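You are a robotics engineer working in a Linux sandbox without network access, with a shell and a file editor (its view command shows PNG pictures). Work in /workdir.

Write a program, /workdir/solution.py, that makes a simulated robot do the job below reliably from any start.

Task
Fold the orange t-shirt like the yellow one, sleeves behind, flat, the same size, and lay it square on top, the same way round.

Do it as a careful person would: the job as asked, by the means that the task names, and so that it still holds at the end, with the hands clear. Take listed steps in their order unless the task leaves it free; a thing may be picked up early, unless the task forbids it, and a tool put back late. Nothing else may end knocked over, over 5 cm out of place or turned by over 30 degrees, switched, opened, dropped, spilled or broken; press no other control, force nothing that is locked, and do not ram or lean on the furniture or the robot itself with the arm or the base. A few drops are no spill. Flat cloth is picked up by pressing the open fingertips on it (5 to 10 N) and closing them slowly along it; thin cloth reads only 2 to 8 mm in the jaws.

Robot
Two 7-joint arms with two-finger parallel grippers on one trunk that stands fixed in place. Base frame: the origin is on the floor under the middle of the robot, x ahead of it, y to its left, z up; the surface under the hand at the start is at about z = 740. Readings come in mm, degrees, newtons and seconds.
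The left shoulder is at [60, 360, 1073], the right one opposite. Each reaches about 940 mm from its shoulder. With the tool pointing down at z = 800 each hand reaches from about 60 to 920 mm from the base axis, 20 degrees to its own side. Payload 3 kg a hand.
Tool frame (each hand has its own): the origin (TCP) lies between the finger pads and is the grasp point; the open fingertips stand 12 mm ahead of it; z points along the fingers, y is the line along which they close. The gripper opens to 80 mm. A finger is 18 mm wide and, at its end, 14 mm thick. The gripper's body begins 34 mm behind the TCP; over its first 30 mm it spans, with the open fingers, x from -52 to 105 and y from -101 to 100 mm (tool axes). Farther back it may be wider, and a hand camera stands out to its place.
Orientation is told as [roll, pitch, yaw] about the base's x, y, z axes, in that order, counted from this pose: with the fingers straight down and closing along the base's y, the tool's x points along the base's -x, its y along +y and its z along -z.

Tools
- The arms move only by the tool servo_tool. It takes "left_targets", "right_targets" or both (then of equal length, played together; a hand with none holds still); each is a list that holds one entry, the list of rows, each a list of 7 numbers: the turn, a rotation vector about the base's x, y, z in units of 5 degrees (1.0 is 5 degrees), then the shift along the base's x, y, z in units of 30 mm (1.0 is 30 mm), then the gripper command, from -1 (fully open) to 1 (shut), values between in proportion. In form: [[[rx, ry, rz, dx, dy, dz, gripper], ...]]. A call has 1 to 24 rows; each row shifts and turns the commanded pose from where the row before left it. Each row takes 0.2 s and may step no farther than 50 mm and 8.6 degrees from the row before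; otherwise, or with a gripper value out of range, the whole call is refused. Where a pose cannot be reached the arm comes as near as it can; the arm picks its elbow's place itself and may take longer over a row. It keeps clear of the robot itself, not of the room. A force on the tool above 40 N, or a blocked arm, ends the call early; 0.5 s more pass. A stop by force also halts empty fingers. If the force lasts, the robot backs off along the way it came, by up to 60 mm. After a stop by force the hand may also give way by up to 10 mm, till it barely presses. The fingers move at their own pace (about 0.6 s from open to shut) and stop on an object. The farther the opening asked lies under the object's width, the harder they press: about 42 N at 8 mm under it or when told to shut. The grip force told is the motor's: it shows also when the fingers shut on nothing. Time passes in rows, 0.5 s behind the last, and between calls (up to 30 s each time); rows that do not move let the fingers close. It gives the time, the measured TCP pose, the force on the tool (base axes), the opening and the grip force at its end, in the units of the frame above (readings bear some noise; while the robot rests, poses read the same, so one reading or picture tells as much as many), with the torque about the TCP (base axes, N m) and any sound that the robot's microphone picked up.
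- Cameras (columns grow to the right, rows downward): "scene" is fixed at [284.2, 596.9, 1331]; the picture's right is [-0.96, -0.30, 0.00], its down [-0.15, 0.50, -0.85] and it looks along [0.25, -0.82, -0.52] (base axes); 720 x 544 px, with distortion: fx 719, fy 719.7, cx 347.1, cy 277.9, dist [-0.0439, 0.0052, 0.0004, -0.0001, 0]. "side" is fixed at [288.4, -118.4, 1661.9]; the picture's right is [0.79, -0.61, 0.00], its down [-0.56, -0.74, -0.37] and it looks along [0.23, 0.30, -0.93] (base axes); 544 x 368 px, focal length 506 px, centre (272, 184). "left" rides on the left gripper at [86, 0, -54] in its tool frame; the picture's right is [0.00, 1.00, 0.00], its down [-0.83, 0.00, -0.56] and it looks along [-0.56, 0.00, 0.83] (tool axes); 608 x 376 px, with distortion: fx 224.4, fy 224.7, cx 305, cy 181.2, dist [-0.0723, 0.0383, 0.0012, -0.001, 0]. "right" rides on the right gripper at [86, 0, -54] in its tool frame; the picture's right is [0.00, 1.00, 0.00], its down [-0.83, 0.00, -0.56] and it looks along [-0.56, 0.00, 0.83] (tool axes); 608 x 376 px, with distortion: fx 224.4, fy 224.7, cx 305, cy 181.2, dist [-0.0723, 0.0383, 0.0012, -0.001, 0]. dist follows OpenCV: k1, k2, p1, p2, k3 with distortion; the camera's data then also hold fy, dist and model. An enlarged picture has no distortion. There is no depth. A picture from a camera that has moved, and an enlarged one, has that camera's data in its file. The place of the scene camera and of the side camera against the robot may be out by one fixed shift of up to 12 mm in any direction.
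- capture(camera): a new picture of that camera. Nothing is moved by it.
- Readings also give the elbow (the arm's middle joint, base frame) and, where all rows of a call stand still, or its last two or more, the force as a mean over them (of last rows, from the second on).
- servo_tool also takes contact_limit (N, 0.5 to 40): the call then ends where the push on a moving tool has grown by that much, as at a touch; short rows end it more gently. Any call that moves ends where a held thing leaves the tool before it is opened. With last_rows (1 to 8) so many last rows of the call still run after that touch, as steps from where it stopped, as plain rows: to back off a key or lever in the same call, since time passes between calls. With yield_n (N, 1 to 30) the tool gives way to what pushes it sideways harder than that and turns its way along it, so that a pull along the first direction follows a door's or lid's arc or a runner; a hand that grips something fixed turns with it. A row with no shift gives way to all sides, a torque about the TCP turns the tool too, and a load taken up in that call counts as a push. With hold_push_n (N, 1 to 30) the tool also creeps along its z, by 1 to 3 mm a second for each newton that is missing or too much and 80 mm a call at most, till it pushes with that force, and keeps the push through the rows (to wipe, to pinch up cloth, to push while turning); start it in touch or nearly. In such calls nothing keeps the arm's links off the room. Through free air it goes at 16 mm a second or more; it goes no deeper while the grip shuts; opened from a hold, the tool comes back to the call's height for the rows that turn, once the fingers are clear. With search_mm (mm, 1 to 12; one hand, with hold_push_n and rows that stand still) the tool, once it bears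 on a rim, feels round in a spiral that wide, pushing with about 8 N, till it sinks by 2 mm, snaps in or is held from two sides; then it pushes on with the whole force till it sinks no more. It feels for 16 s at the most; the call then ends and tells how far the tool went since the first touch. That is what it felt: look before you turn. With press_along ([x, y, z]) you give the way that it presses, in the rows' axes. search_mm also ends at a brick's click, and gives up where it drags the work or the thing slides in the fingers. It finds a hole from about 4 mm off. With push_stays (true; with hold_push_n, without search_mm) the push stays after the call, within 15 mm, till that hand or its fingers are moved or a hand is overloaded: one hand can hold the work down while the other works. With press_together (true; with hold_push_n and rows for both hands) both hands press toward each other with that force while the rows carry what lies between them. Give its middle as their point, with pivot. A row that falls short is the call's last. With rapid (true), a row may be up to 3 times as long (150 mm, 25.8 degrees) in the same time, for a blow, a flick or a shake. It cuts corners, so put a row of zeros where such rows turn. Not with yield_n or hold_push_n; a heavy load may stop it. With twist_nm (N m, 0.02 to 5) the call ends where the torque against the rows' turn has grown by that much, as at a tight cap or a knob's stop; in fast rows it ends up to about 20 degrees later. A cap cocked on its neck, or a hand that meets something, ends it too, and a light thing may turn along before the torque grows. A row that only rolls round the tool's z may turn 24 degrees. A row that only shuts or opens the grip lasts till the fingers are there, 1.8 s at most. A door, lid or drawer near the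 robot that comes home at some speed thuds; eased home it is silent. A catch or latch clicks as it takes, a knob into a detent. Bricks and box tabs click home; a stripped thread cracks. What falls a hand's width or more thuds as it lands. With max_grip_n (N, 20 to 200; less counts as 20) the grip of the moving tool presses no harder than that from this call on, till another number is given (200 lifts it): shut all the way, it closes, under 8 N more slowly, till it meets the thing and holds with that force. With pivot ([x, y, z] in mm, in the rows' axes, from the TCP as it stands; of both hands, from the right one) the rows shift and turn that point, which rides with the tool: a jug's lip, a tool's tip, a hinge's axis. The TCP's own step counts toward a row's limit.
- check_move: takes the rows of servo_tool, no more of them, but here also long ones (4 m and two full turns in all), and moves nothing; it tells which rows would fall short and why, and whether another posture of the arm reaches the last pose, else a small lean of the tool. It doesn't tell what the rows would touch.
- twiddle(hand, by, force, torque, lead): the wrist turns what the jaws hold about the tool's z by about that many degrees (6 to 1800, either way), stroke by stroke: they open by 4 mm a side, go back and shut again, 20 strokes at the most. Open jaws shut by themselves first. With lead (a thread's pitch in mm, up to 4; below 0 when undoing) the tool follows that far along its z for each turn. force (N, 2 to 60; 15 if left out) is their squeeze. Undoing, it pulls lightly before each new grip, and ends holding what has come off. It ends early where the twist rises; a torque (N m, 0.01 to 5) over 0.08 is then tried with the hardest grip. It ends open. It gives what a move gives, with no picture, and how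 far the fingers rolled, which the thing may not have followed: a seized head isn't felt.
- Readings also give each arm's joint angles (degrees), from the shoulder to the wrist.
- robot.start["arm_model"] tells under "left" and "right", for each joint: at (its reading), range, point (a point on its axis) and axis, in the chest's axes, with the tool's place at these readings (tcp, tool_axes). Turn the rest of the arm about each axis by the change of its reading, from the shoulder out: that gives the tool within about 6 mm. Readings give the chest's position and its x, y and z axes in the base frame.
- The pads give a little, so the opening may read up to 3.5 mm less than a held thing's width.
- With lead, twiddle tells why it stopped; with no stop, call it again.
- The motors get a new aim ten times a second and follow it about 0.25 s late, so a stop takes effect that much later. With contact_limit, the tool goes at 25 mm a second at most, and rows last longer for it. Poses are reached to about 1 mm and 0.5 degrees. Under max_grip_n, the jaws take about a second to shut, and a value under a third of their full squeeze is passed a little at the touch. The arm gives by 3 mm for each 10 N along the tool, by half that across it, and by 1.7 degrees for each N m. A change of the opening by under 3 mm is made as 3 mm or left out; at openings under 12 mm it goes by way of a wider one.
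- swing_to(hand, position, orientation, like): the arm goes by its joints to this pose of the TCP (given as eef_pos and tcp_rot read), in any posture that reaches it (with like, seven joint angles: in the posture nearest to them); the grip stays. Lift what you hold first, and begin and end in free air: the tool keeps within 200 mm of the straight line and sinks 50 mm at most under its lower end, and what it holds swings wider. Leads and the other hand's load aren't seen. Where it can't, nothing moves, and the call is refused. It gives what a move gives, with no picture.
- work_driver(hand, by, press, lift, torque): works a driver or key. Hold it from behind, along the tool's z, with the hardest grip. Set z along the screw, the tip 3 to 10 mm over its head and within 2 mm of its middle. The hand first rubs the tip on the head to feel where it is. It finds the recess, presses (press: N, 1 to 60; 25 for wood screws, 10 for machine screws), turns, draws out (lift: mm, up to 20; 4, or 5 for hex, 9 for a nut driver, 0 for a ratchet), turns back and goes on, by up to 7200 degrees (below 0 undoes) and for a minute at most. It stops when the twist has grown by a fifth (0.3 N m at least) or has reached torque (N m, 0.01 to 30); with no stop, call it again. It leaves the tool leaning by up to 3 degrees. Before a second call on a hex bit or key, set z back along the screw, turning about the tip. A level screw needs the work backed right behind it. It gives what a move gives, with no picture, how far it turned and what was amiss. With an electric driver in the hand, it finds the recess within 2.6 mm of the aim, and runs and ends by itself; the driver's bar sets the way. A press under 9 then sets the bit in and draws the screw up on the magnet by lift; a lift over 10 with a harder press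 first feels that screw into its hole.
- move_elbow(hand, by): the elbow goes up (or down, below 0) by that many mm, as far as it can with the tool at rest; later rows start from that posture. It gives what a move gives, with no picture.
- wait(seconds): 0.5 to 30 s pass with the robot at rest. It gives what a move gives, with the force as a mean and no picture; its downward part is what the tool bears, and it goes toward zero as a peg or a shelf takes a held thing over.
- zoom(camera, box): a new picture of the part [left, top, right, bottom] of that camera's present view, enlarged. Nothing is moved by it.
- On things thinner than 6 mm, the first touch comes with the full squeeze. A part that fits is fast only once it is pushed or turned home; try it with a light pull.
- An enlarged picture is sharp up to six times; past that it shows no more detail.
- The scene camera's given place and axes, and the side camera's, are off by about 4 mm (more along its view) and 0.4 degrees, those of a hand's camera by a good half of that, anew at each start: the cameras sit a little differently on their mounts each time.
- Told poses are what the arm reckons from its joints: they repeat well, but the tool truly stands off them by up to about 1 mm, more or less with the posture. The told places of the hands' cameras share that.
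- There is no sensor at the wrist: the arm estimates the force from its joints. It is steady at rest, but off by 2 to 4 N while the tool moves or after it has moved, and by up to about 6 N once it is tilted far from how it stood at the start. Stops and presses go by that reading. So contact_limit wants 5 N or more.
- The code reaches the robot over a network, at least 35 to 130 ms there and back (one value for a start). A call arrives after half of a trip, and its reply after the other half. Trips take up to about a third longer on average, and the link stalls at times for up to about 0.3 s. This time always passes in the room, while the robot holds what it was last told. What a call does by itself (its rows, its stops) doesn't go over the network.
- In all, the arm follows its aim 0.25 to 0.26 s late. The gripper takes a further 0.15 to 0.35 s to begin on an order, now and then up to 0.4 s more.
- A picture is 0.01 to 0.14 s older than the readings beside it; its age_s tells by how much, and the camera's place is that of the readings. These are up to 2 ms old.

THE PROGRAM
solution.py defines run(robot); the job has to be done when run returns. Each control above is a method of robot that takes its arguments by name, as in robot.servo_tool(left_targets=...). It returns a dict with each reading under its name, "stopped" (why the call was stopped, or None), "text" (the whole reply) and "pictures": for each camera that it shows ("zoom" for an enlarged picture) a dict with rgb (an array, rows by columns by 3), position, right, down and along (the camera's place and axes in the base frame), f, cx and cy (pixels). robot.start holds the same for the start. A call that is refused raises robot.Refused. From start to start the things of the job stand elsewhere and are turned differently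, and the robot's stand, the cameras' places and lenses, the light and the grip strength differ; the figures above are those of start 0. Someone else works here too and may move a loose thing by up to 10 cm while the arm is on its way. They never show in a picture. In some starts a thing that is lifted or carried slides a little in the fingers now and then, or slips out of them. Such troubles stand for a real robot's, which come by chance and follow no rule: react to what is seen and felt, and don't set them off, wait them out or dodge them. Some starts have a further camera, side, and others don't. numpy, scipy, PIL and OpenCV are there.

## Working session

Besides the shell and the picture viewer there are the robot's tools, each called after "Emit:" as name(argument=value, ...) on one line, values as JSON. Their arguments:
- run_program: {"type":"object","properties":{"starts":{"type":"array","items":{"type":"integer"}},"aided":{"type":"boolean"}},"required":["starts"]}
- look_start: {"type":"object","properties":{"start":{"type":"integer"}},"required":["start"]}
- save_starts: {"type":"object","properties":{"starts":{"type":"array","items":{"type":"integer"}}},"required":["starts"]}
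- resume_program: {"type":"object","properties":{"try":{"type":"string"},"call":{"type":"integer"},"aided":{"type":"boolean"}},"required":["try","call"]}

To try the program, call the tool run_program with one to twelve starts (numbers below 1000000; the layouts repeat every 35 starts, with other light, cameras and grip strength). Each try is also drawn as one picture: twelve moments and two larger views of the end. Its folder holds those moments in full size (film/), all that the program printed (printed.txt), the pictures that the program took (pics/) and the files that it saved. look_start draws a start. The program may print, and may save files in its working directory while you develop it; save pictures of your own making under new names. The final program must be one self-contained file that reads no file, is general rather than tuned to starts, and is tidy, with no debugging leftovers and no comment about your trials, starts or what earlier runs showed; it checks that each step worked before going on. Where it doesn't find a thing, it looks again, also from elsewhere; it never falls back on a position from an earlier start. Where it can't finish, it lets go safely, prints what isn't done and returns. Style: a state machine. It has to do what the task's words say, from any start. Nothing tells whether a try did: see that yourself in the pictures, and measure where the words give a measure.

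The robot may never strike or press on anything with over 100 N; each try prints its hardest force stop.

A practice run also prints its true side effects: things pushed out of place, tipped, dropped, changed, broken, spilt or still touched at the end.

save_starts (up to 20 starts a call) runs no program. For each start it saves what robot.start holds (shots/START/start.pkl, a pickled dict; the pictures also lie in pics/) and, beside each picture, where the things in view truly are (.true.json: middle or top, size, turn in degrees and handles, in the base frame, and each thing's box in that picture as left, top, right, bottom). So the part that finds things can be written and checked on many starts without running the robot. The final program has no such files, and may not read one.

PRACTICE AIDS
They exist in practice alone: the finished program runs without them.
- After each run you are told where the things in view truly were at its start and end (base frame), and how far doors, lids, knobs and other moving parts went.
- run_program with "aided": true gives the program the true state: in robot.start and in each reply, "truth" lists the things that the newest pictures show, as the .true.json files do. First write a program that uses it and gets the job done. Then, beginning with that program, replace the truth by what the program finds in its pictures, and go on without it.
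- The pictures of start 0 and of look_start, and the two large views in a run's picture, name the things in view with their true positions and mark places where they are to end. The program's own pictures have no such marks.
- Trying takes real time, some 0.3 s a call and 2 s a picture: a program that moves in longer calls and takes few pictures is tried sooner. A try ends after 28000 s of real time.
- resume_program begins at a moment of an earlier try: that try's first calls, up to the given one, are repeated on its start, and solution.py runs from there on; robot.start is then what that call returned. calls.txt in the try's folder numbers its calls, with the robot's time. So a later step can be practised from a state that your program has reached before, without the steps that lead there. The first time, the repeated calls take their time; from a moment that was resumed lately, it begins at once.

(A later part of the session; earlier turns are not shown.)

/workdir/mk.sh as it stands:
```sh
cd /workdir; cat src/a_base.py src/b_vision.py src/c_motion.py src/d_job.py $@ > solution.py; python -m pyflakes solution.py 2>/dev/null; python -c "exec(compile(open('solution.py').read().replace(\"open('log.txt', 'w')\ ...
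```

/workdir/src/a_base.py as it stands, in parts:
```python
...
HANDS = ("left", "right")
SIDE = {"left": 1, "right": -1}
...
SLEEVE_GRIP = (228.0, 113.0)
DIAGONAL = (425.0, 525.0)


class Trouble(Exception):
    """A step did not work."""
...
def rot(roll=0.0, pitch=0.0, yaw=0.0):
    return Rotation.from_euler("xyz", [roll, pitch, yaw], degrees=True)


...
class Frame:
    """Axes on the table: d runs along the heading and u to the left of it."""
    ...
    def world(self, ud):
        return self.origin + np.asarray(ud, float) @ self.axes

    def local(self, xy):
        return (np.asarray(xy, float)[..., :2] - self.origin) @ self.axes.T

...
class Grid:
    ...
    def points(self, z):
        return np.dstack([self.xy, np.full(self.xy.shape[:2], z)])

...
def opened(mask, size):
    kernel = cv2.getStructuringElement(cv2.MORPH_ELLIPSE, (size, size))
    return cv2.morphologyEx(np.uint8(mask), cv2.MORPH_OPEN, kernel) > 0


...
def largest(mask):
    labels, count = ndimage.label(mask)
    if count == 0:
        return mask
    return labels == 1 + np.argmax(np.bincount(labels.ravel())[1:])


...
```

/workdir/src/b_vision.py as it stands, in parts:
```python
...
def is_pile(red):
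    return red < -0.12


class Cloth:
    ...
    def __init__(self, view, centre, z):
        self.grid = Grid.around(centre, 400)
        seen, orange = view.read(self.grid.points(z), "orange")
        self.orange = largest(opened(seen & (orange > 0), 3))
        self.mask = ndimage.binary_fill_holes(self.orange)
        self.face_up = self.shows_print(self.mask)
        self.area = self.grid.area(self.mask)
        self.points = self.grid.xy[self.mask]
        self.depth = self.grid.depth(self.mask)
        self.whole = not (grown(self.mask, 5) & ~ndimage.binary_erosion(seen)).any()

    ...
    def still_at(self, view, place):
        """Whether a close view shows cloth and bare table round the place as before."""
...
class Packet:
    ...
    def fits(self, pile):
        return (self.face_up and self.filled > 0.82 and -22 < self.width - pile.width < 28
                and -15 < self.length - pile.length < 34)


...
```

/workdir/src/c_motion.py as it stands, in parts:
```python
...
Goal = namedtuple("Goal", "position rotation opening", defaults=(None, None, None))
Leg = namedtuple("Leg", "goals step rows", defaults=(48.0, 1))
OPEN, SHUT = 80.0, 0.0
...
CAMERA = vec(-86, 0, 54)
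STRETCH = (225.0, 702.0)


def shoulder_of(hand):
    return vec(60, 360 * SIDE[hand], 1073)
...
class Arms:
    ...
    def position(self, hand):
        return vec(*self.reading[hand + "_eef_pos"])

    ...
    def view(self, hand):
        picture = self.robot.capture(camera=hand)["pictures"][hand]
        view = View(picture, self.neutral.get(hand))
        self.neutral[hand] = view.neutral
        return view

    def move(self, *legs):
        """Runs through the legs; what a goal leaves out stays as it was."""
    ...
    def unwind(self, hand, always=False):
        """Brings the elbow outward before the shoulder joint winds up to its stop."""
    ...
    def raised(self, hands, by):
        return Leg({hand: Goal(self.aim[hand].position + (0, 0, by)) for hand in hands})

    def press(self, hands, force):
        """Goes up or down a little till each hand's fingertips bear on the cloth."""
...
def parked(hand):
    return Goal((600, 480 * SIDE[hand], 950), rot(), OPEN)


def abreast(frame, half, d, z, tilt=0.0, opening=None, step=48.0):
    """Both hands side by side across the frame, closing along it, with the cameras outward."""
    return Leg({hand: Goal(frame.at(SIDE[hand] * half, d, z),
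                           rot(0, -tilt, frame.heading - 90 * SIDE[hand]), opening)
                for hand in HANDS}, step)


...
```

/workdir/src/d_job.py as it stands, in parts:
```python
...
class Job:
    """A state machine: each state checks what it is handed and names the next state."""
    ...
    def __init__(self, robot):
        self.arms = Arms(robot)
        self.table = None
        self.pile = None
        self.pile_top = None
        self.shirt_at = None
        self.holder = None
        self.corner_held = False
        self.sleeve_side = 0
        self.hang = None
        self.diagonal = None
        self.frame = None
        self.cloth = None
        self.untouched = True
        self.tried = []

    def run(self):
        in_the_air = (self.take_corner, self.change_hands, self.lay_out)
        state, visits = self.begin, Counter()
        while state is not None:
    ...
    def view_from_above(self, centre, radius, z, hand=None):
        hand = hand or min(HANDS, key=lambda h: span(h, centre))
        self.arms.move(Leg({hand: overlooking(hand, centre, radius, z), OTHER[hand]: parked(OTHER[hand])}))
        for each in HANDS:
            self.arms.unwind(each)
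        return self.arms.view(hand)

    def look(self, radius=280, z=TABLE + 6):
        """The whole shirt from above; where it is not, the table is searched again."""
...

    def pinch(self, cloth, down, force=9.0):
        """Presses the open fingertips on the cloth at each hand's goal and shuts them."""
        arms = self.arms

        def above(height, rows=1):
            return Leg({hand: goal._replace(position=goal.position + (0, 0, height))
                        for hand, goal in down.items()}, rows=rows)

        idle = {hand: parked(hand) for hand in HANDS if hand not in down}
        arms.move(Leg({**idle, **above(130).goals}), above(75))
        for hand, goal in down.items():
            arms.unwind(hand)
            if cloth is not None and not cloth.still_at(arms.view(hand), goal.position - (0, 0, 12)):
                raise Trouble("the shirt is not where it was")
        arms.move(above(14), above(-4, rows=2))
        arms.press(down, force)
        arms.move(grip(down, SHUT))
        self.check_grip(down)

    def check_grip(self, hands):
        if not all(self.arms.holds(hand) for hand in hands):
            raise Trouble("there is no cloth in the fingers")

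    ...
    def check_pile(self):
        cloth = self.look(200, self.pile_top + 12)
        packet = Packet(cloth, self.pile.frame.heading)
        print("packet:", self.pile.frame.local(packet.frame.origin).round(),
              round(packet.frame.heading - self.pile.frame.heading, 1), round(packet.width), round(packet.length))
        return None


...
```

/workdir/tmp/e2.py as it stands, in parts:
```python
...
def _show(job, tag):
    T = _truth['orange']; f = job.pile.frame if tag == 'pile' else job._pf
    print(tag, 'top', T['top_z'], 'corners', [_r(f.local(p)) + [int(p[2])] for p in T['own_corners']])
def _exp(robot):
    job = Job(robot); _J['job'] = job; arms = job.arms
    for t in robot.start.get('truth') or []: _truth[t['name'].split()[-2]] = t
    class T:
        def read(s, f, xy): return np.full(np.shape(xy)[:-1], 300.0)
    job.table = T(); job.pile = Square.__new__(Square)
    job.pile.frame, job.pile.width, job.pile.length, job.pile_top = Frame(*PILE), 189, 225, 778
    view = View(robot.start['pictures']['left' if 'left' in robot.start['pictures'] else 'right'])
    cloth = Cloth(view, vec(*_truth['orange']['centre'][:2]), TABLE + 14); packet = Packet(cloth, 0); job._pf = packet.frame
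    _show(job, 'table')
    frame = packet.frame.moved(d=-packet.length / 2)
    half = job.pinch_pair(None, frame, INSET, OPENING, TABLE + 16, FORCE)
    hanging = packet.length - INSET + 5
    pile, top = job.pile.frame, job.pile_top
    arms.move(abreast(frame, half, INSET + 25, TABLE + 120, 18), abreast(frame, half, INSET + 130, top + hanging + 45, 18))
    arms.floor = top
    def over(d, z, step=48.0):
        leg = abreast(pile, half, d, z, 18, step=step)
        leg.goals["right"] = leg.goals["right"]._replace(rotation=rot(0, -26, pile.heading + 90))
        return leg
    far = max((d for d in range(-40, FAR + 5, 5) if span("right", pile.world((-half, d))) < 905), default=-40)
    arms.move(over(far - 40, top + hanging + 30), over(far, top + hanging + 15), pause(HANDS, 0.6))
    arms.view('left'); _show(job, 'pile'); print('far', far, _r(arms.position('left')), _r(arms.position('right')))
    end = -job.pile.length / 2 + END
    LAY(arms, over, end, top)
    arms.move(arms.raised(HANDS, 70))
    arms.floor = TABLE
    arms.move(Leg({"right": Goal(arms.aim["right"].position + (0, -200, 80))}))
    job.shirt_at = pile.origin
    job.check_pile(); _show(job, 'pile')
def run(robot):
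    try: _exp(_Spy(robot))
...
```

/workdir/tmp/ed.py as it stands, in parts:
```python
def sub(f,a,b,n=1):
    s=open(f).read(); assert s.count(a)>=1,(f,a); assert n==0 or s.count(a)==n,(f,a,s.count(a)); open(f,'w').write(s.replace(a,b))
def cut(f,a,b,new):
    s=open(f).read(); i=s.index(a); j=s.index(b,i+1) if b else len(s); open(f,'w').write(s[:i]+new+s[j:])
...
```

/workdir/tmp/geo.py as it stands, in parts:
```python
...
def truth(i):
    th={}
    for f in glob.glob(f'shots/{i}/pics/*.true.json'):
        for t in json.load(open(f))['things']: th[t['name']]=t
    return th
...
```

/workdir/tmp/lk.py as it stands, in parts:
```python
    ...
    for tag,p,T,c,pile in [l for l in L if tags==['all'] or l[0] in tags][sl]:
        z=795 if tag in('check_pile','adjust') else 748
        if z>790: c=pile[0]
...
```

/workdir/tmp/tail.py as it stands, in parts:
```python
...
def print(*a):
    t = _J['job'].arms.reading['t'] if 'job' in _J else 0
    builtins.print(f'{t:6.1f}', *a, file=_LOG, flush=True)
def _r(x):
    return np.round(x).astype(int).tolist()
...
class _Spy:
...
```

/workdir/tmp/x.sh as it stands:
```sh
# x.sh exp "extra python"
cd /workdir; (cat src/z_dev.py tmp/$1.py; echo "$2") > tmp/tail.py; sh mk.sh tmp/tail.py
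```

```bash
cd /workdir; for s in 13 48 83 118; do cut -c1-190 runs/022_start$s/log.txt | awk '!/!!/ || c++<2' | grep -v ' way '; done
```

```text
   4.3 --- 236 0 0 variant 0
  12.8 hover [150, -15, -94, 169, 40, -6, -76] [30, 2, 35, 161, 86, 6, -111] [174, 330, 1378]
  12.8 !! 7 ['left hand out of reach, approached as far as the arm can: row 1 (row 1: joint 1 at its end (1 is at the shoulder); short by 15.0 mm and 0.0 degrees)'] ([264, 70, 817], [164, -1
  14.6 !! 8 ['left hand out of reach, approached as far as the arm can: row 1 (row 1: joint 1 at its end (1 is at the shoulder); short by 46.0 mm and 0.0 degrees)'] ([264, 71, 816], [164, -1
  15.4 trouble a place is out of reach
  17.5 --- 236 50 -8 variant 0
  26.7 hover [121, -26, -97, 168, -43, 15, -33] [27, 9, 44, 156, 83, -2, -96] [207, 445, 1352]
  30.1 down [164, -28, -119, 168, 38, -15, -96] [56, 22, 10, 142, 130, 2, -146] [258, 343, 1332]
  43.4 trouble a place is out of reach
  53.4 Traceback (most recent call last):
  File "solution.py", line 1241, in _exp
    arms.move(abreast(frame, 70, 100, 900, 18), abreast(frame, 70, 300, 900, 18), abreast(frame, 70, 400, 850, 18)); q('arc')
    ~~~~~~~~~^^^^^^^^^^^^^^^^^^^^^^^^^^^^^^^^^^^^^^^^^^^^^^^^^^^^^^^^^^^^^^^^^^^^^^^^^^^^^^^^^^^^^^^^^^^^^^^^^^^^^^
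  File "solution.py", line 536, in move
    self.follow(path)
    ~~~~~~~~~~~^^^^^^
  File "solution.py", line 568, in follow
    raise Trouble("a place is out of reach")
<run_path>.Trouble: a place is out of reach

During handling of the above exception, another exception occurred:

Traceback (most recent call last):
  File "solution.py", line 1245, in run
    try: _exp(_Spy(robot))
         ~~~~^^^^^^^^^^^^^
  File "solution.py", line 1243, in _exp
    print('trouble', t); arms.move(arms.raised(HANDS, 150))
                         ~~~~~~~~~^^^^^^^^^^^^^^^^^^^^^^^^^
  File "solution.py", line 536, in move
    self.follow(path)
    ~~~~~~~~~~~^^^^^^
  File "solution.py", line 568, in follow
    raise Trouble("a place is out of reach")
<run_path>.Trouble: a place is out of reach

   4.4 --- 236 0 0 variant 1
  19.7 swung [-83, 68, 100, 160, -68, 55, -16] [-84, 68, 100, 160, -68, 55, -17] [175, 635, 1207]
  23.2 hover [-26, 12, 65, 170, -30, -6, -22] [-28, 12, 66, 170, -31, -7, -22] [181, 336, 1376]
  24.7 down [16, 24, 29, 167, -6, -21, -43] [14, 25, 31, 167, -3, -21, -46] [238, 269, 1331]
  27.9 arc [-26, 50, 53, 110, -36, 36, -47] [-27, 50, 54, 110, -36, 36, -47] [334, 420, 1240]
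  27.9 --- 236 50 -8 variant 1
  43.0 swung [-86, 76, 98, 157, -68, 64, -29] [-75, 82, 98, 161, -81, 67, 4] [165, 656, 1162]
  47.0 hover [-59, 25, 84, 168, -40, 15, -35] [-21, 23, 60, 155, -91, 7, 43] [204, 438, 1356]
  50.2 down [-68, -24, 127, 159, 109, 30, -141] [-15, 41, 51, 148, -116, 18, 59] [54, 173, 1341]
  54.1 arc [-117, -44, 136, 104, 62, 54, -113] [-34, 56, 61, 113, -53, 38, -28] [231, 154, 1260]
  54.1 --- 236 -50 8 variant 1
  70.6 swung [-75, 82, 98, 161, -81, 67, 4] [-86, 73, 98, 158, -67, 62, -30] [217, 641, 1129]
  74.1 hover [-20, 23, 59, 155, -90, 6, 42] [-59, 26, 84, 168, -41, 16, -34] [235, 349, 1348]
  77.2 down [-14, 40, 51, 148, -115, 17, 58] [-66, -25, 126, 159, 109, 31, -140] [313, 357, 1280]
  80.6 arc [-34, 55, 61, 113, -52, 38, -29] [-116, -45, 134, 103, 63, 56, -113] [335, 459, 1219]
  80.6 --- 265 0 0 variant 1
  97.1 swung [-81, 67, 97, 156, -68, 55, -19] [-81, 67, 98, 156, -68, 55, -18] [187, 630, 1207]
 100.6 hover [-29, 16, 61, 164, -47, -2, -13] [-28, 16, 60, 165, -45, -3, -15] [207, 360, 1365]
 101.9 down [20, 24, 16, 162, -30, -17, -26] [20, 24, 16, 162, -30, -17, -26] [240, 272, 1331]
 105.2 arc [-25, 54, 54, 103, -38, 41, -48] [-25, 54, 54, 103, -38, 40, -48] [346, 420, 1219]
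   4.5 --- 236 0 0 variant 2
  11.2 swung [19, -34, 24, 170, 36, 52, -78] [18, -35, 25, 170, 37, 52, -78] [-62, 366, 1376]
  15.8 hover [150, -14, -94, 169, 37, -6, -73] [32, 2, 33, 161, 87, 6, -111] [173, 331, 1378]
  15.8 !! 8 ['left hand out of reach, approached as far as the arm can: row 1 (row 1: joint 1 at its end (1 is at the shoulder); short by 14.0 mm and 0.0 degrees)'] ([265, 71, 818], [164, -1
  16.8 !! 9 ['left hand out of reach, approached as far as the arm can: row 1 (row 1: joint 1 at its end (1 is at the shoulder); short by 47.0 mm and 0.0 degrees)'] ([265, 71, 816], [164, -1
  17.8 trouble a place is out of reach
  20.1 --- 236 50 -8 variant 2
  28.0 swung [53, -36, -30, 171, 0, 49, -71] [22, -35, 35, 169, 42, 45, -62] [14, 487, 1370]
  31.7 hover [121, -24, -95, 169, -35, 13, -38] [26, 10, 45, 156, 82, -3, -96] [199, 431, 1360]
  34.1 down [164, -29, -120, 169, 36, -16, -94] [57, 22, 10, 142, 130, 2, -146] [262, 345, 1330]
  49.5 trouble a place is out of reach
  60.5 Traceback (most recent call last):
  File "solution.py", line 1241, in _exp
    arms.move(abreast(frame, 70, 100, 900, 18), abreast(frame, 70, 300, 900, 18), abreast(frame, 70, 400, 850, 18)); q('arc')
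    ~~~~~~~~~^^^^^^^^^^^^^^^^^^^^^^^^^^^^^^^^^^^^^^^^^^^^^^^^^^^^^^^^^^^^^^^^^^^^^^^^^^^^^^^^^^^^^^^^^^^^^^^^^^^^^^
  File "solution.py", line 536, in move
    self.follow(path)
    ~~~~~~~~~~~^^^^^^
  File "solution.py", line 568, in follow
    raise Trouble("a place is out of reach")
<run_path>.Trouble: a place is out of reach

During handling of the above exception, another exception occurred:

Traceback (most recent call last):
  File "solution.py", line 1245, in run
    try: _exp(_Spy(robot))
         ~~~~^^^^^^^^^^^^^
  File "solution.py", line 1243, in _exp
    print('trouble', t); arms.move(arms.raised(HANDS, 150))
                         ~~~~~~~~~^^^^^^^^^^^^^^^^^^^^^^^^^
  File "solution.py", line 536, in move
    self.follow(path)
    ~~~~~~~~~~~^^^^^^
  File "solution.py", line 568, in follow
    raise Trouble("a place is out of reach")
<run_path>.Trouble: a place is out of reach

   4.5 --- 236 0 0 variant 3
  15.0 elbow [-44, -69, 81, 158, 90, 81, -114] [-42, -62, 80, 158, 88, 75, -114] [-93, 100, 1198]
  15.0 !! 9 ['stopped in row 7 (left hand): the arm was blocked (arm near the other arm); the commanded pose is now the measured one'] ([264, 71, 888], [39, -13, 22, 168, 53, 18, -80]) ([264
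  19.2 trouble stopped in row 7 (left hand): the arm was blocked (arm near the other arm); the commanded pose is now the measured one
  20.6 --- 236 50 -8 variant 3
  35.3 elbow [-51, -67, 80, 156, 86, 84, -127] [-36, -71, 82, 158, 94, 78, -100] [-56, 86, 1208]
  40.1 hover [17, -4, 34, 166, 57, 21, -102] [-19, -75, 98, 159, 110, 71, -85] [91, 301, 1393]
  40.1 !! 18 ['left hand out of reach, approached as far as the arm can: row 2 (row 2: the arm would meet the other arm; short by 5.0 mm and 1.0 degrees)'] ([274, 115, 776], [164, -30, -119,
  43.8 down [164, -30, -119, 168, 40, -16, -99] [-24, -79, 110, 155, 122, 70, -88] [264, 343, 1328]
  53.5 arc [142, -77, -105, 103, -68, 58, -41] [-9, 35, 35, 117, -8, 25, -57] [356, 487, 1126]
  53.5 --- 236 -50 8 variant 3
  71.3 elbow [-36, -71, 82, 158, 94, 78, -100] [-52, -68, 81, 156, 87, 84, -127] [-129, 119, 1186]
  80.0 hover [7, 13, 62, 159, 68, -7, -84] [23, -3, 28, 166, 56, 20, -101] [159, 274, 1372]
  80.7 trouble stopped in row 1 (left hand): the arm was blocked (arm near the other arm); the commanded pose is now the measured one
  82.1 --- 265 0 0 variant 3
  93.4 elbow [-51, -69, 82, 153, 90, 82, -116] [-48, -56, 82, 153, 84, 70, -116] [-61, 83, 1197]
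  99.8 trouble stopped in row 7 (left hand): the arm was blocked (arm near the other arm); the commanded pose is now the measured one
```

```bash
cd /workdir; cat > tmp/e3.py <<'E'

_CAP = 900
def _exp(robot):
    s = int(os.getcwd().split('start')[1]); job = Job(robot); _J['job'] = job; arms = job.arms; k = s // 35
    arms.move(Leg({hand: Goal((540, 260 * SIDE[hand], 1150), rot(0, 10), OPEN) for hand in HANDS}))
    for hand in HANDS: arms.unwind(hand, always=True)
    q = lambda tag: print(tag, *[_r(arms.reading[h + '_joint angles']) for h in HANDS])
    for x, y, heading in [((236, 0, 0), (236, 50, -8), (236, -50, 8)), ((265, 0, 0), (236, 100, -15), (250, 20, -25)), ((236, 25, 0), (236, -25, -8), (300, 50, 0))][k]:
        frame = Frame((x, y), heading); print('---', x, y, heading, 'variant', k)
        try:
            job.view_from_above(frame.world((0, 215)), 280, 746)
            arms.move(abreast(frame, 110, 430 - x, 880, 18, 44)); q('way')
            for hand in HANDS: arms.unwind(hand)
            arms.move(abreast(frame, 70, 380 - x, 825, 18), abreast(frame, 70, 28, 815, 18)); q('hover')
            arms.move(abreast(frame, 70, 28, 770, 18)); q('down')
            arms.move(abreast(frame, 70, 120, 900, 18), abreast(frame, 70, 300, 900, 18), abreast(frame, 70, 400, 850, 18)); q('arc')
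        except Trouble as t:
            print('trouble', t)
def run(robot):
    try: _exp(_Spy(robot))
    except Exception: print(traceback.format_exc()[-100:])
E
sh tmp/x.sh e3 ""
```

```text
(no output)
```

Emit:
run_program(starts=[13,48,83], aided=true)

```text
start 13: the program ran to its end; ended at 48 s after 21 calls; force stops 0; side effects: none; picture: runs/023_start13/film.png
truly, at the start (base frame, mm): orange t-shirt middle [434.0, 33.0, 768.0], its own corners (two of the hem, then the upper outer ends) [[452.0, 72.0, 742.0], [415.0, 12.0, 741.0], [503.0, 29.0, 751.0], [489.0, 90.0, 741.0]], the middle of its top edge [486.0, 72.0, 754.0], 19% lying open; folded yellow t-shirt middle [380.0, 409.0, 771.0], turned -76.0 degrees; folded green t-shirt middle [393.0, 410.0, 750.0], turned -78.0 degrees
truly, at the end (base frame, mm): orange t-shirt middle [434.0, 33.0, 768.0], its own corners (two of the hem, then the upper outer ends) [[452.0, 72.0, 742.0], [415.0, 12.0, 741.0], [503.0, 29.0, 751.0], [489.0, 90.0, 741.0]], the middle of its top edge [486.0, 72.0, 754.0], 19% lying open; washing basket middle [895.0, -55.0, 780.0], turned -90.0 degrees; folded green t-shirt middle [393.0, 410.0, 750.0], turned -78.0 degrees; folded yellow t-shirt middle [380.0, 409.0, 771.0], turned -76.0 degrees

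start 48: the program ran to its end; ended at 48 s after 21 calls; force stops 0; side effects: none; picture: runs/023_start48/film.png
truly, at the start (base frame, mm): orange t-shirt middle [434.0, 33.0, 768.0], its own corners (two of the hem, then the upper outer ends) [[452.0, 72.0, 742.0], [415.0, 12.0, 741.0], [503.0, 29.0, 751.0], [489.0, 90.0, 741.0]], the middle of its top edge [486.0, 72.0, 754.0], 19% lying open; folded yellow t-shirt middle [380.0, 409.0, 771.0], turned -76.0 degrees; folded green t-shirt middle [393.0, 410.0, 750.0], turned -78.0 degrees
truly, at the end (base frame, mm): orange t-shirt middle [434.0, 33.0, 768.0], its own corners (two of the hem, then the upper outer ends) [[452.0, 72.0, 742.0], [415.0, 12.0, 741.0], [503.0, 29.0, 751.0], [489.0, 90.0, 741.0]], the middle of its top edge [486.0, 72.0, 754.0], 19% lying open; washing basket middle [895.0, -55.0, 780.0], turned -90.0 degrees

start 83: the program ran to its end; ended at 46 s after 21 calls; force stops 0; side effects: none; picture: runs/023_start83/film.png
truly, at the start (base frame, mm): orange t-shirt middle [434.0, 33.0, 768.0], its own corners (two of the hem, then the upper outer ends) [[452.0, 72.0, 742.0], [415.0, 12.0, 741.0], [503.0, 29.0, 751.0], [489.0, 90.0, 741.0]], the middle of its top edge [486.0, 72.0, 754.0], 19% lying open; folded yellow t-shirt middle [380.0, 409.0, 771.0], turned -76.0 degrees; folded green t-shirt middle [393.0, 410.0, 750.0], turned -78.0 degrees
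truly, at the end (base frame, mm): orange t-shirt middle [435.0, 31.0, 766.0], its own corners (two of the hem, then the upper outer ends) [[452.0, 72.0, 742.0], [415.0, 12.0, 741.0], [505.0, 30.0, 751.0], [488.0, 89.0, 741.0]], the middle of its top edge [487.0, 72.0, 754.0], 20% lying open; washing basket middle [895.0, -55.0, 780.0], turned -90.0 degrees; folded green t-shirt middle [393.0, 410.0, 750.0], turned -78.0 degrees; folded yellow t-shirt middle [380.0, 409.0, 771.0], turned -76.0 degrees
```

```bash
cd /workdir; for s in 13 48 83; do cut -c1-150 runs/023_start$s/log.txt | awk '!/!!/ || c++<2' ; done
```

```text
   4.3 --- 236 0 0 variant 0
  10.2 way [4, 2, 30, 151, 40, 21, -93] [-2, 3, 36, 151, 39, 21, -92]
  12.9 hover [-14, 20, 72, 166, 49, -12, -85] [-14, 23, 74, 164, 64, -13, -99]
  14.4 down [-3, 35, 58, 164, 44, -24, -87] [-7, 40, 63, 161, 54, -28, -99]
  18.8 arc [-16, 41, 42, 111, -18, 31, -58] [-8, 37, 34, 112, -5, 30, -67]
  18.8 --- 236 50 -8 variant 0
  25.7 way [-3, 3, 33, 150, 37, 26, -103] [7, 2, 32, 153, 43, 16, -83]
  28.0 hover [4, 3, 49, 165, 66, 14, -110] [4, 23, 63, 160, 60, -16, -81]
  30.1 down [15, 20, 37, 153, 118, 2, -167] [8, 37, 55, 158, 50, -28, -79]
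  33.7 arc [-2, 37, 28, 108, 2, 34, -79] [1, 32, 24, 117, 7, 25, -67]
  33.7 --- 236 -50 8 variant 0
  41.5 way [15, 3, 25, 152, 44, 16, -83] [19, 3, 11, 149, 39, 26, -104]
  43.1 hover [6, 22, 61, 160, 57, -16, -77] [28, 3, 26, 165, 69, 14, -112]
  44.1 down [10, 37, 54, 157, 50, -27, -78] [32, 16, 22, 155, 114, 7, -159]
  47.6 arc [1, 32, 24, 117, 7, 25, -67] [15, 34, 10, 107, 20, 36, -90]
   4.3 --- 265 0 0 variant 1
  11.2 way [2, 2, 32, 151, 41, 21, -94] [-3, 3, 37, 151, 40, 21, -93]
  13.6 hover [-12, 19, 67, 163, 50, -8, -89] [-10, 19, 66, 161, 59, -8, -97]
  13.6 !! 8 ['stopped in row 1 (left hand): the arm was blocked (arm near the other arm); the commanded pose is now the measured one'] ([295, 70, 814]
  14.4 trouble stopped in row 1 (left hand): the arm was blocked (arm near the other arm); the commanded pose is now the measured one
  14.4 --- 236 100 -15 variant 1
  25.8 way [-3, 3, 28, 149, 34, 30, -110] [-27, 7, 70, 155, 26, 8, -58]
  27.5 hover [4, -1, 38, 167, 53, 24, -116] [43, 15, 21, 160, 8, -12, -21]
  28.5 down [-4, 18, 48, 162, 79, 4, -143] [47, 25, 17, 157, 9, -19, -23]
  32.3 arc [0, 37, 26, 107, 4, 38, -87] [-9, 32, 34, 122, -9, 20, -48]
  32.3 --- 250 20 -25 variant 1
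  40.4 way [8, 13, 27, 137, 24, 30, -101] [26, -9, 15, 166, 59, 11, -81]
  42.7 hover [-23, 18, 64, 163, 10, 4, -86] [64, 12, 4, 148, 142, -3, -140]
  43.5 down [-5, 26, 44, 160, 7, -3, -87] [75, 20, -8, 146, 150, 4, -147]
  47.7 arc [5, 55, 38, 83, -16, 49, -75] [7, 18, 9, 134, 35, 19, -83]
   4.5 --- 236 25 0 variant 2
  10.1 way [5, 1, 26, 153, 44, 22, -99] [1, 5, 36, 150, 38, 19, -89]
  12.0 hover [14, 6, 46, 163, 80, 6, -110] [-5, 20, 66, 164, 46, -11, -80]
  13.2 down [33, 19, 24, 150, 131, 4, -166] [3, 33, 54, 161, 42, -22, -83]
  17.1 arc [-2, 33, 26, 114, 7, 30, -77] [-5, 38, 33, 110, -6, 30, -64]
  17.1 --- 236 -25 -8 variant 2
  24.3 way [11, 9, 26, 144, 32, 23, -90] [20, -3, 12, 158, 49, 20, -96]
  26.3 hover [-5, 18, 62, 162, 38, -6, -82] [36, 3, 25, 166, 62, 9, -83]
  26.3 !! 14 ['stopped in row 1 (left hand): the arm was blocked (arm near the other arm); the commanded pose is now the measured one'] ([274, 41, 816
  27.4 trouble stopped in row 1 (left hand): the arm was blocked (arm near the other arm); the commanded pose is now the measured one
  27.4 --- 300 50 0 variant 2
  39.1 way [-9, -1, 38, 155, 45, 23, -102] [14, 6, 25, 147, 36, 19, -84]
  41.0 hover [-26, 18, 70, 164, 54, -4, -102] [14, 17, 41, 153, 50, -1, -86]
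  42.2 down [-16, 32, 56, 162, 44, -16, -100] [13, 29, 42, 150, 48, -10, -90]
  45.8 arc [-12, 43, 33, 100, -8, 37, -70] [16, 44, 12, 91, 13, 39, -76]
```

```bash
cd /workdir; cat > tmp/fk.py <<'E'
import pickle, numpy as np
from scipy.spatial.transform import Rotation as R
M=pickle.load(open('/workdir/shots/13/start.pkl','rb'))['arm_model']
def fk(hand,q):
    m=M[hand]; P=np.array(m['point']+[m['tcp']],float); A=np.array(m['axis'],float)
    for i in range(7):
        r=R.from_rotvec(A[i]/np.linalg.norm(A[i])*(q[i]-m['at'][i]),degrees=True)
        P[i+1:]=P[i]+r.apply(P[i+1:]-P[i]); A[i+1:]=r.apply(A[i+1:]) if i<6 else A[i+1:]
    return (P+(0,0,1073)).round().astype(int),A.round(2)
E
python - <<'E'
import sys; sys.path.insert(0,'tmp')
from geo import *; from fk import fk
for tag,l,r in [('blk',[-12,19,67,163,50,-8,-89],[-10,19,66,161,59,-8,-97]),('blk',[-5,18,62,162,38,-6,-82],[36,3,25,166,62,9,-83]),('ok',[-14,20,72,166,49,-12,-85],[-14,23,74,164,64,-13,-99]),('ok',[-3,35,58,164,44,-24,-87],[-7,40,63,161,54,-28,-99]),('okB',[16,24,29,167,-6,-21,-43],[14,25,31,167,-3,-21,-46]),('463',[2,28,28,143,54,3,-114],[15,35,24,131,16,6,-76])]:
    print(tag,*[fk(h,q)[0][[3,5,6,7]].tolist() for h,q in (('left',l),('right',r))])
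o=[]
for i in range(35):
    T=truth(i); b=[v for k,v in T.items() if 'basket' in k]
    o.append((int(b[0]['centre'][0]-675) if b else -1,i,int(b[0]['centre'][1]) if b else 0))
print(sorted(o))
E
```

```text
blk [[206, 313, 1361], [203, 133, 1013], [290, 98, 911], [290, 67, 816]] [[206, -309, 1361], [207, -121, 1016], [295, -98, 912], [296, -67, 817]]
blk [[200, 299, 1362], [199, 124, 1010], [280, 68, 913], [277, 37, 818]] [[113, -278, 1385], [182, -138, 1024], [261, -118, 912], [253, -100, 814]]
ok [[207, 316, 1361], [179, 139, 1012], [267, 99, 913], [268, 68, 818]] [[219, -318, 1355], [177, -124, 1016], [262, -104, 909], [261, -74, 814]]
ok [[280, 301, 1307], [171, 139, 967], [257, 101, 865], [256, 71, 770]] [[299, -315, 1291], [177, -118, 974], [265, -97, 869], [266, -65, 775]]
okB [[236, 268, 1332], [203, 193, 948], [263, 98, 867], [263, 67, 773]] [[241, -271, 1330], [201, -193, 947], [264, -101, 864], [263, -70, 769]]
463 [[271, 314, 1318], [377, 171, 968], [459, 177, 856], [463, 146, 761]] [[286, -265, 1289], [393, -91, 953], [477, -31, 860], [478, 0, 766]]
[(-1, 0, 0), (-1, 1, 0), (-1, 2, 0), (-1, 3, 0), (-1, 4, 0), (-1, 5, 0), (-1, 6, 0), (-1, 7, 0), (-1, 8, 0), (-1, 10, 0), (-1, 11, 0), (-1, 12, 0), (-1, 13, 0), (-1, 14, 0), (-1, 15, 0), (-1, 16, 0), (-1, 17, 0), (-1, 18, 0), (-1, 19, 0), (-1, 20, 0), (-1, 21, 0), (-1, 24, 0), (-1, 25, 0), (-1, 26, 0), (-1, 27, 0), (-1, 28, 0), (-1, 29, 0), (-1, 30, 0), (-1, 31, 0), (-1, 32, 0), (-1, 33, 0), (-1, 34, 0), (202, 23, -389), (220, 9, -5), (220, 22, -55)]
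```

```bash
cd /workdir; cat tmp/pl.py; sh mk.sh; python tmp/pl.py 017
```

```text
import sys,time; sys.path.insert(0,'/workdir/tmp')
from geo import tile,save,ortho,glob,pickle,loadpic
exec(open('src/a_base.py').read()+open('src/b_vision.py').read()+open('src/c_motion.py').read())
ims=[]
for d in sorted(glob.glob(f'runs/{sys.argv[1]}_start*')):
    fs=[f for f in sorted(glob.glob(d+'/pics/*.png')) if not f.split('/')[-1].startswith('000')][:4]
    T=Table([View(loadpic(f)) for f in fs])
    o=np.zeros(T.inland.shape+(3,),'u1'); o[T.inland>0]=(120,90,60); o[T.room<0]=(255,255,255)
    if hasattr(T,'headroom'): o[T.headroom<0]=(150,150,255)
    def px(p): return ((np.asarray(p)-T.grid.low)/4).astype('i4')
    for pts,c in ((T.shirt,(160,80,0)),(T.pile,(255,255,0))):
        i=px(pts); o[i[:,0],i[:,1]]=c
    out=d.split('start')[1]
    for sd,sides,c in ((-1,(-1,),(0,255,0)),(0,(1,-1),(255,0,255))):
        f=laying_place(T,sd)
        for s in sides:
            q=f.world([(s*240,0),(s*248,-63),(s*185,-215),(-s*23,-260),(-s*90,-290),(-s*100,-130),(-s*240,0)])
            cv2.polylines(o,[px(q)[:,::-1].copy()],True,c)
        out+=f' lay{f.origin.round()} {f.heading}'
    f=folding_place(T); q=f.world([(52,0),(247,105),(195,187),(160,215),(160,430),(-160,430),(-160,215),(-195,187),(-247,105),(-52,0)]); cv2.polylines(o,[px(q)[:,::-1].copy()],True,(0,255,255))
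    h=hanging_place(T); cv2.circle(o,tuple(px(h)[::-1].tolist()),4,(255,0,0),-1)
    print(out,'fold',f.origin,f.heading,'hang',h)
    o=o[::-1,::-1][20:,30:-30].copy(); cv2.putText(o,d.split('start')[1],(3,12),0,.45,(0,255,255)); ims.append(o)
save('tmp/a.png',tile(ims,4))
455 lay[710.  30.] 0.0 lay[720.  10.] 0.0 fold [320. -30.] 5.0 hang [550.   0.]
457 lay[ 660. -260.] -25.0 lay[ 690. -260.] 10.0 fold [ 380. -270.] 5.0 hang [ 540. -150.]
460 lay[620. 170.] 0.0 lay[640. 110.] 0.0 fold [240.  70.] 5.0 hang [550.  20.]
463 lay[600.  90.] 0.0 lay[600.  70.] 0.0 fold [250.  60.] 0.0 hang [550.   0.]
464 lay[630.  80.] 0.0 lay[670.  40.] -10.0 fold [240.  10.] 5.0 hang [550.   0.]
468 lay[600.  30.] 0.0 lay[600.  10.] 0.0 fold [250.   0.] 0.0 hang [550.   0.]
469 lay[680.  90.] 0.0 lay[680.  70.] 0.0 fold [380. 120.] -5.0 hang [550.   0.]
475 lay[750.  70.] -10.0 lay[780.  70.] -5.0 fold [460.  50.] -5.0 hang [630.   0.]
478 lay[650.  10.] 15.0 lay[690. -40.] -10.0 fold [400.  70.] -25.0 hang [550. -10.]
481 lay[790.  10.] -15.0 lay[820. -10.] 5.0 fold [480.   0.] 0.0 hang [660.   0.]
482 lay[630.  40.] 0.0 lay[630.  20.] 0.0 fold [340.  10.] 0.0 hang [550.   0.]
483 lay[800.  20.] -10.0 lay[830.  10.] -5.0 fold [480.   0.] 0.0 hang [660.   0.]
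```

View /workdir/tmp/a.png

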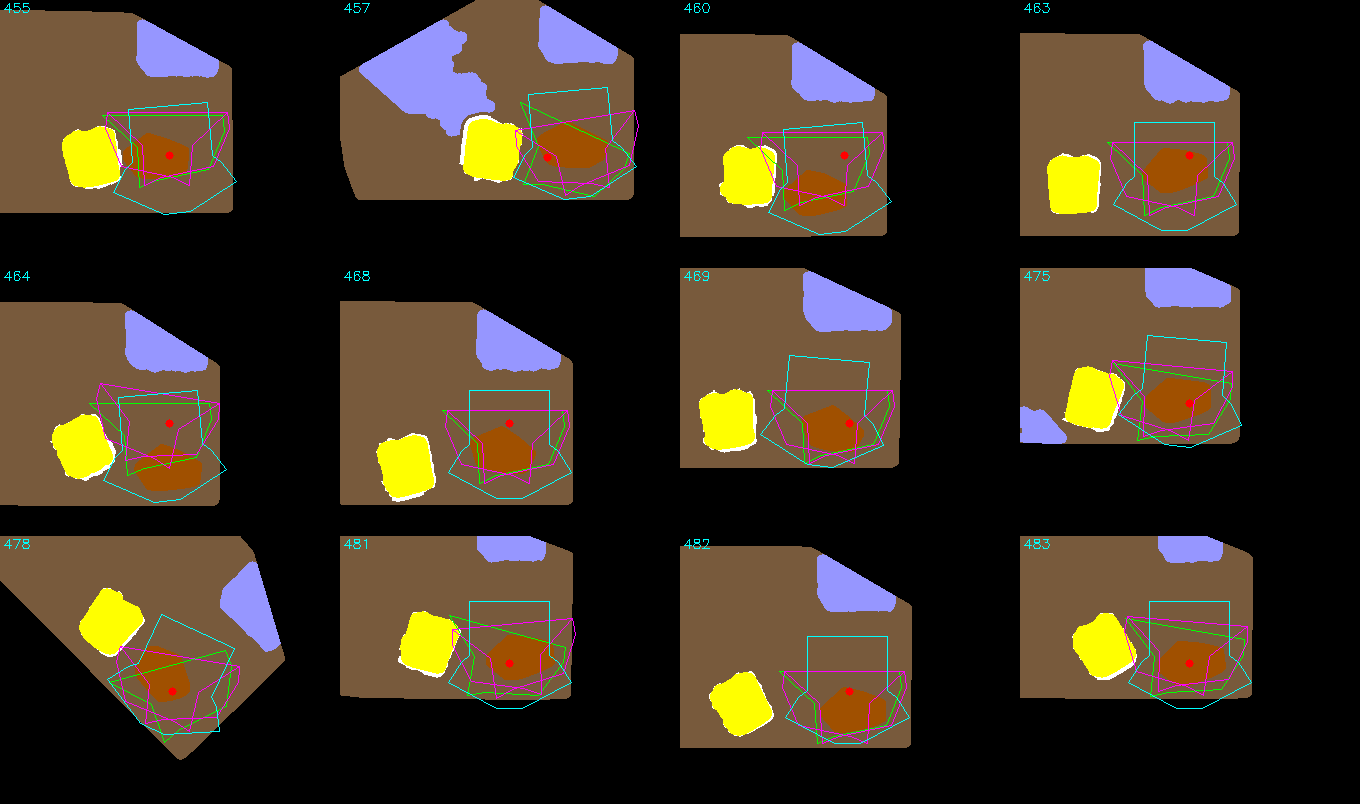

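```bash
cd /workdir; python - <<'E'
s=open('tmp/e2.py').read()
s=s.replace("    job.check_pile(); _show(job, 'pile')\n","    job.check_pile(); _show(job, 'pile'); AFTER(job, arms, pile, top)\n")
s+='''
def AFTER(*a): pass
def SLIDE(job, arms, pile, top):
    cloth = job.look(200, top + 12); d = pile.local(cloth.points)[:, 1].max(); by = job.pile.length / 2 - d
    def at(d, z): return Leg({'left': Goal(pile.at(0, d, z), rot(0, 0, pile.heading), 80)}, 20)
    arms.move(at(d - 55, top + 100)._replace(step=48), at(d - 55, top + 24)); arms.press(['left'], 6)
    z = arms.aim['left'].position[2]; print('slide', d, by, z, arms.reading['left_ft_force'])
    arms.move(at(d - 55 + by, z)); print(arms.reading['left_ft_force'])
    arms.move(arms.raised(['left'], 80))
    job.check_pile(); _show(job, 'pile')
'''
open('tmp/e2.py','w').write(s)
E
sh tmp/x.sh e2 "PILE = (559, 479), 9.1; AFTER = SLIDE; INSET, OPENING, FORCE, FAR, END = 14, 44, 10, 75, -80"
```

```text
(no output)
```

Emit:
resume_program(try="017_start469", call=88, aided=true)

```text
start 469: the program ran to its end; ended at 209 s after 22 calls; force stops 0; side effects: none; picture: runs/024_start469/film.png
truly, at the start (base frame, mm): orange t-shirt middle [516.0, 67.0, 768.0], its own corners (two of the hem, then the upper outer ends) [[536.0, 106.0, 742.0], [497.0, 47.0, 741.0], [586.0, 61.0, 751.0], [573.0, 122.0, 741.0]], the middle of its top edge [570.0, 105.0, 754.0], 19% lying open; folded yellow t-shirt middle [560.0, 478.0, 771.0], turned -81.0 degrees; folded green t-shirt middle [573.0, 478.0, 750.0], turned -83.0 degrees
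truly, at the end (base frame, mm): orange t-shirt middle [468.0, 466.0, 784.0], its own corners (two of the hem, then the upper outer ends) [[527.0, 543.0, 783.0], [543.0, 454.0, 783.0], [508.0, 507.0, 802.0], [451.0, 531.0, 799.0]], the middle of its top edge [573.0, 482.0, 783.0], 27% lying open; folded yellow t-shirt middle [560.0, 478.0, 771.0], turned -81.0 degrees; folded green t-shirt middle [573.0, 478.0, 750.0], turned -83.0 degrees
```

```bash
cd /workdir; cut -c1-320 runs/024_start469/log.txt; sed -i "s/tag in('check_pile','adjust')/tag in('check_pile','adjust','SLIDE','slide_home')/" tmp/lk.py; python tmp/lk.py 024 check_pile 4 1.2 240
```

```text
 167.3   packet [175, 212] 0.97 -3.5
 167.3 table top 792.0 corners [[55, 87, 750], [-22, 78, 751], [53, 30, 768], [54, -9, 759]]
 178.7   pinch call 6 l[560, 178, 760] F7.6 w4.6 q[-32, 45, 42, 129, -34, 18, -61] r[551, 30, 760] F5.8 w4.4 q[19, 42, 18, 116, 9, 13, -63]
 185.2 pile top 1007.0 corners [[54, -11, 787], [-28, -26, 802], [30, -4, 849], [64, -18, 885]]
 185.2 far -25 [524, 545, 994] [546, 402, 994]
 199.5   look check_pile call 15 area 25912   top 824.0
 199.5   packet [207, 198] 0.87 11.3
 199.5 packet: [  8. -96.] 2.2 207 198
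 199.5 pile top 824.0 corners [[64, -24, 788], [-22, -27, 786], [35, -57, 814], [69, -104, 798]]
 201.4   look SLIDE call 17 area 34116 up  top 824.0
 204.0 slide 5.206326856322628 107.29367314367737 802.0 [-2.3, -0.7, 9.1]
 205.8 [0.2, 0.3, -0.7]
 208.9   look check_pile call 22 area 35416 up  top 817.0
 208.9   packet [203, 207] 0.9 15.7
 208.9 packet: [  4. -77.] 6.6 203 207
 208.9 pile top 817.0 corners [[68, -21, 783], [-22, -20, 783], [36, -46, 802], [68, -98, 799]]
```

View /workdir/tmp/a.png

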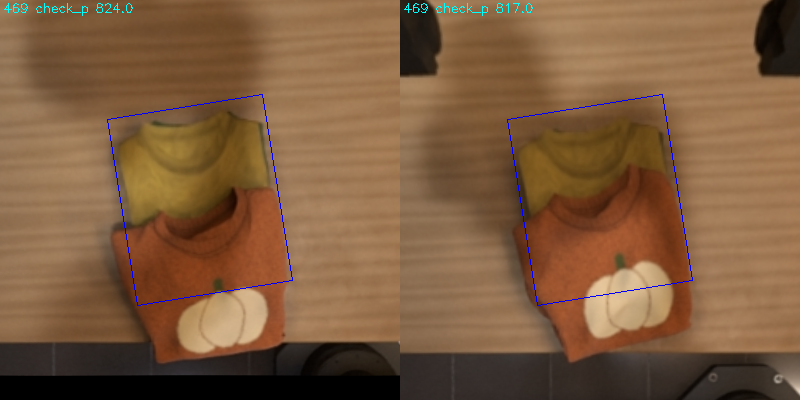

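```bash
cd /workdir; cat tmp/ed.py; cp -r src src_024; python - <<'E'
exec(open('tmp/ed.py').read())
sub(A,'DIAGONAL = (425.0, 525.0)\n','DIAGONAL = (425.0, 525.0)\n')
sub(C,'STRETCH = (225.0, 702.0)\n','STRETCH = (225.0, 702.0)\n# Lean that keeps the wrists apart while both hands hold the strip or the packet.\nSPLAY = 22.0\n')
sub(B,'''        seen, orange = view.read(self.grid.points(z), "orange")
        self.orange = largest(opened(seen & (orange > 0), 3))
''','''        seen, orange, red = view.read(self.grid.points(z), "orange", "red")
        self.orange = largest(opened(seen & (orange > 0), 3))
        self.pile = self.grid.xy[opened(seen & is_pile(red), 7)]
''')
sub(B,'''        return (self.face_up and self.filled > 0.82 and -22 < self.width - pile.width < 28
                and -15 < self.length - pile.length < 34)
''','''        return (self.face_up and self.filled > 0.85 and abs(self.width - pile.width) < 22
                and -18 < self.length - pile.length < 26)
''')
sub(D,'''        self.tried = []

    def run''','''        self.tried = []
        self.pile_home = None
        self.misses = 0

    def run''')
cut(D,'''        def above(height, rows=1):''','''        arms.press(down, force)''','''        pair = len(down) == 2
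        nearest = min(goal.position[0] for goal in down.values())

        def above(height, x=0, apart=0, rows=1):
            return Leg({hand: goal._replace(position=goal.position + (
                pair * max(0, x - nearest), pair * apart * SIDE[hand], height))
                for hand, goal in down.items()}, rows=rows)

        # Near the trunk the hands come in low from in front, or the shoulders wind up.
        idle = {hand: parked(hand) for hand in HANDS if hand not in down}
        arms.move(Leg({**idle, **above(125, 430, 45).goals}))
        for hand in down:
            arms.unwind(hand)
        arms.move(above(70, 380), above(62))
        for hand, goal in down.items():
            if not cloth.still_at(arms.view(hand), goal.position - (0, 0, 12)):
                raise Trouble("the shirt is not where it was")
        arms.move(above(14), above(-4, rows=2))
''')
s=open(D).read(); print(s[s.index('    def pinch(self'):s.index('    def check_grip')])
E
```

```text
def sub(f,a,b,n=1):
    s=open(f).read(); assert s.count(a)>=1,(f,a); assert n==0 or s.count(a)==n,(f,a,s.count(a)); open(f,'w').write(s.replace(a,b))
def cut(f,a,b,new):
    s=open(f).read(); i=s.index(a); j=s.index(b,i+1) if b else len(s); open(f,'w').write(s[:i]+new+s[j:])
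A,B,C,D,Z='src/a_base.py','src/b_vision.py','src/c_motion.py','src/d_job.py','src/z_dev.py'
    def pinch(self, cloth, down, force=9.0):
        """Presses the open fingertips on the cloth at each hand's goal and shuts them."""
        arms = self.arms

        pair = len(down) == 2
        nearest = min(goal.position[0] for goal in down.values())

        def above(height, x=0, apart=0, rows=1):
            return Leg({hand: goal._replace(position=goal.position + (
                pair * max(0, x - nearest), pair * apart * SIDE[hand], height))
                for hand, goal in down.items()}, rows=rows)

        # Near the trunk the hands come in low from in front, or the shoulders wind up.
        idle = {hand: parked(hand) for hand in HANDS if hand not in down}
        arms.move(Leg({**idle, **above(125, 430, 45).goals}))
        for hand in down:
            arms.unwind(hand)
        arms.move(above(70, 380), above(62))
        for hand, goal in down.items():
            if not cloth.still_at(arms.view(hand), goal.position - (0, 0, 12)):
                raise Trouble("the shirt is not where it was")
        arms.move(above(14), above(-4, rows=2))
        arms.press(down, force)
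        arms.move(grip(down, SHUT))
        self.check_grip(down)
```

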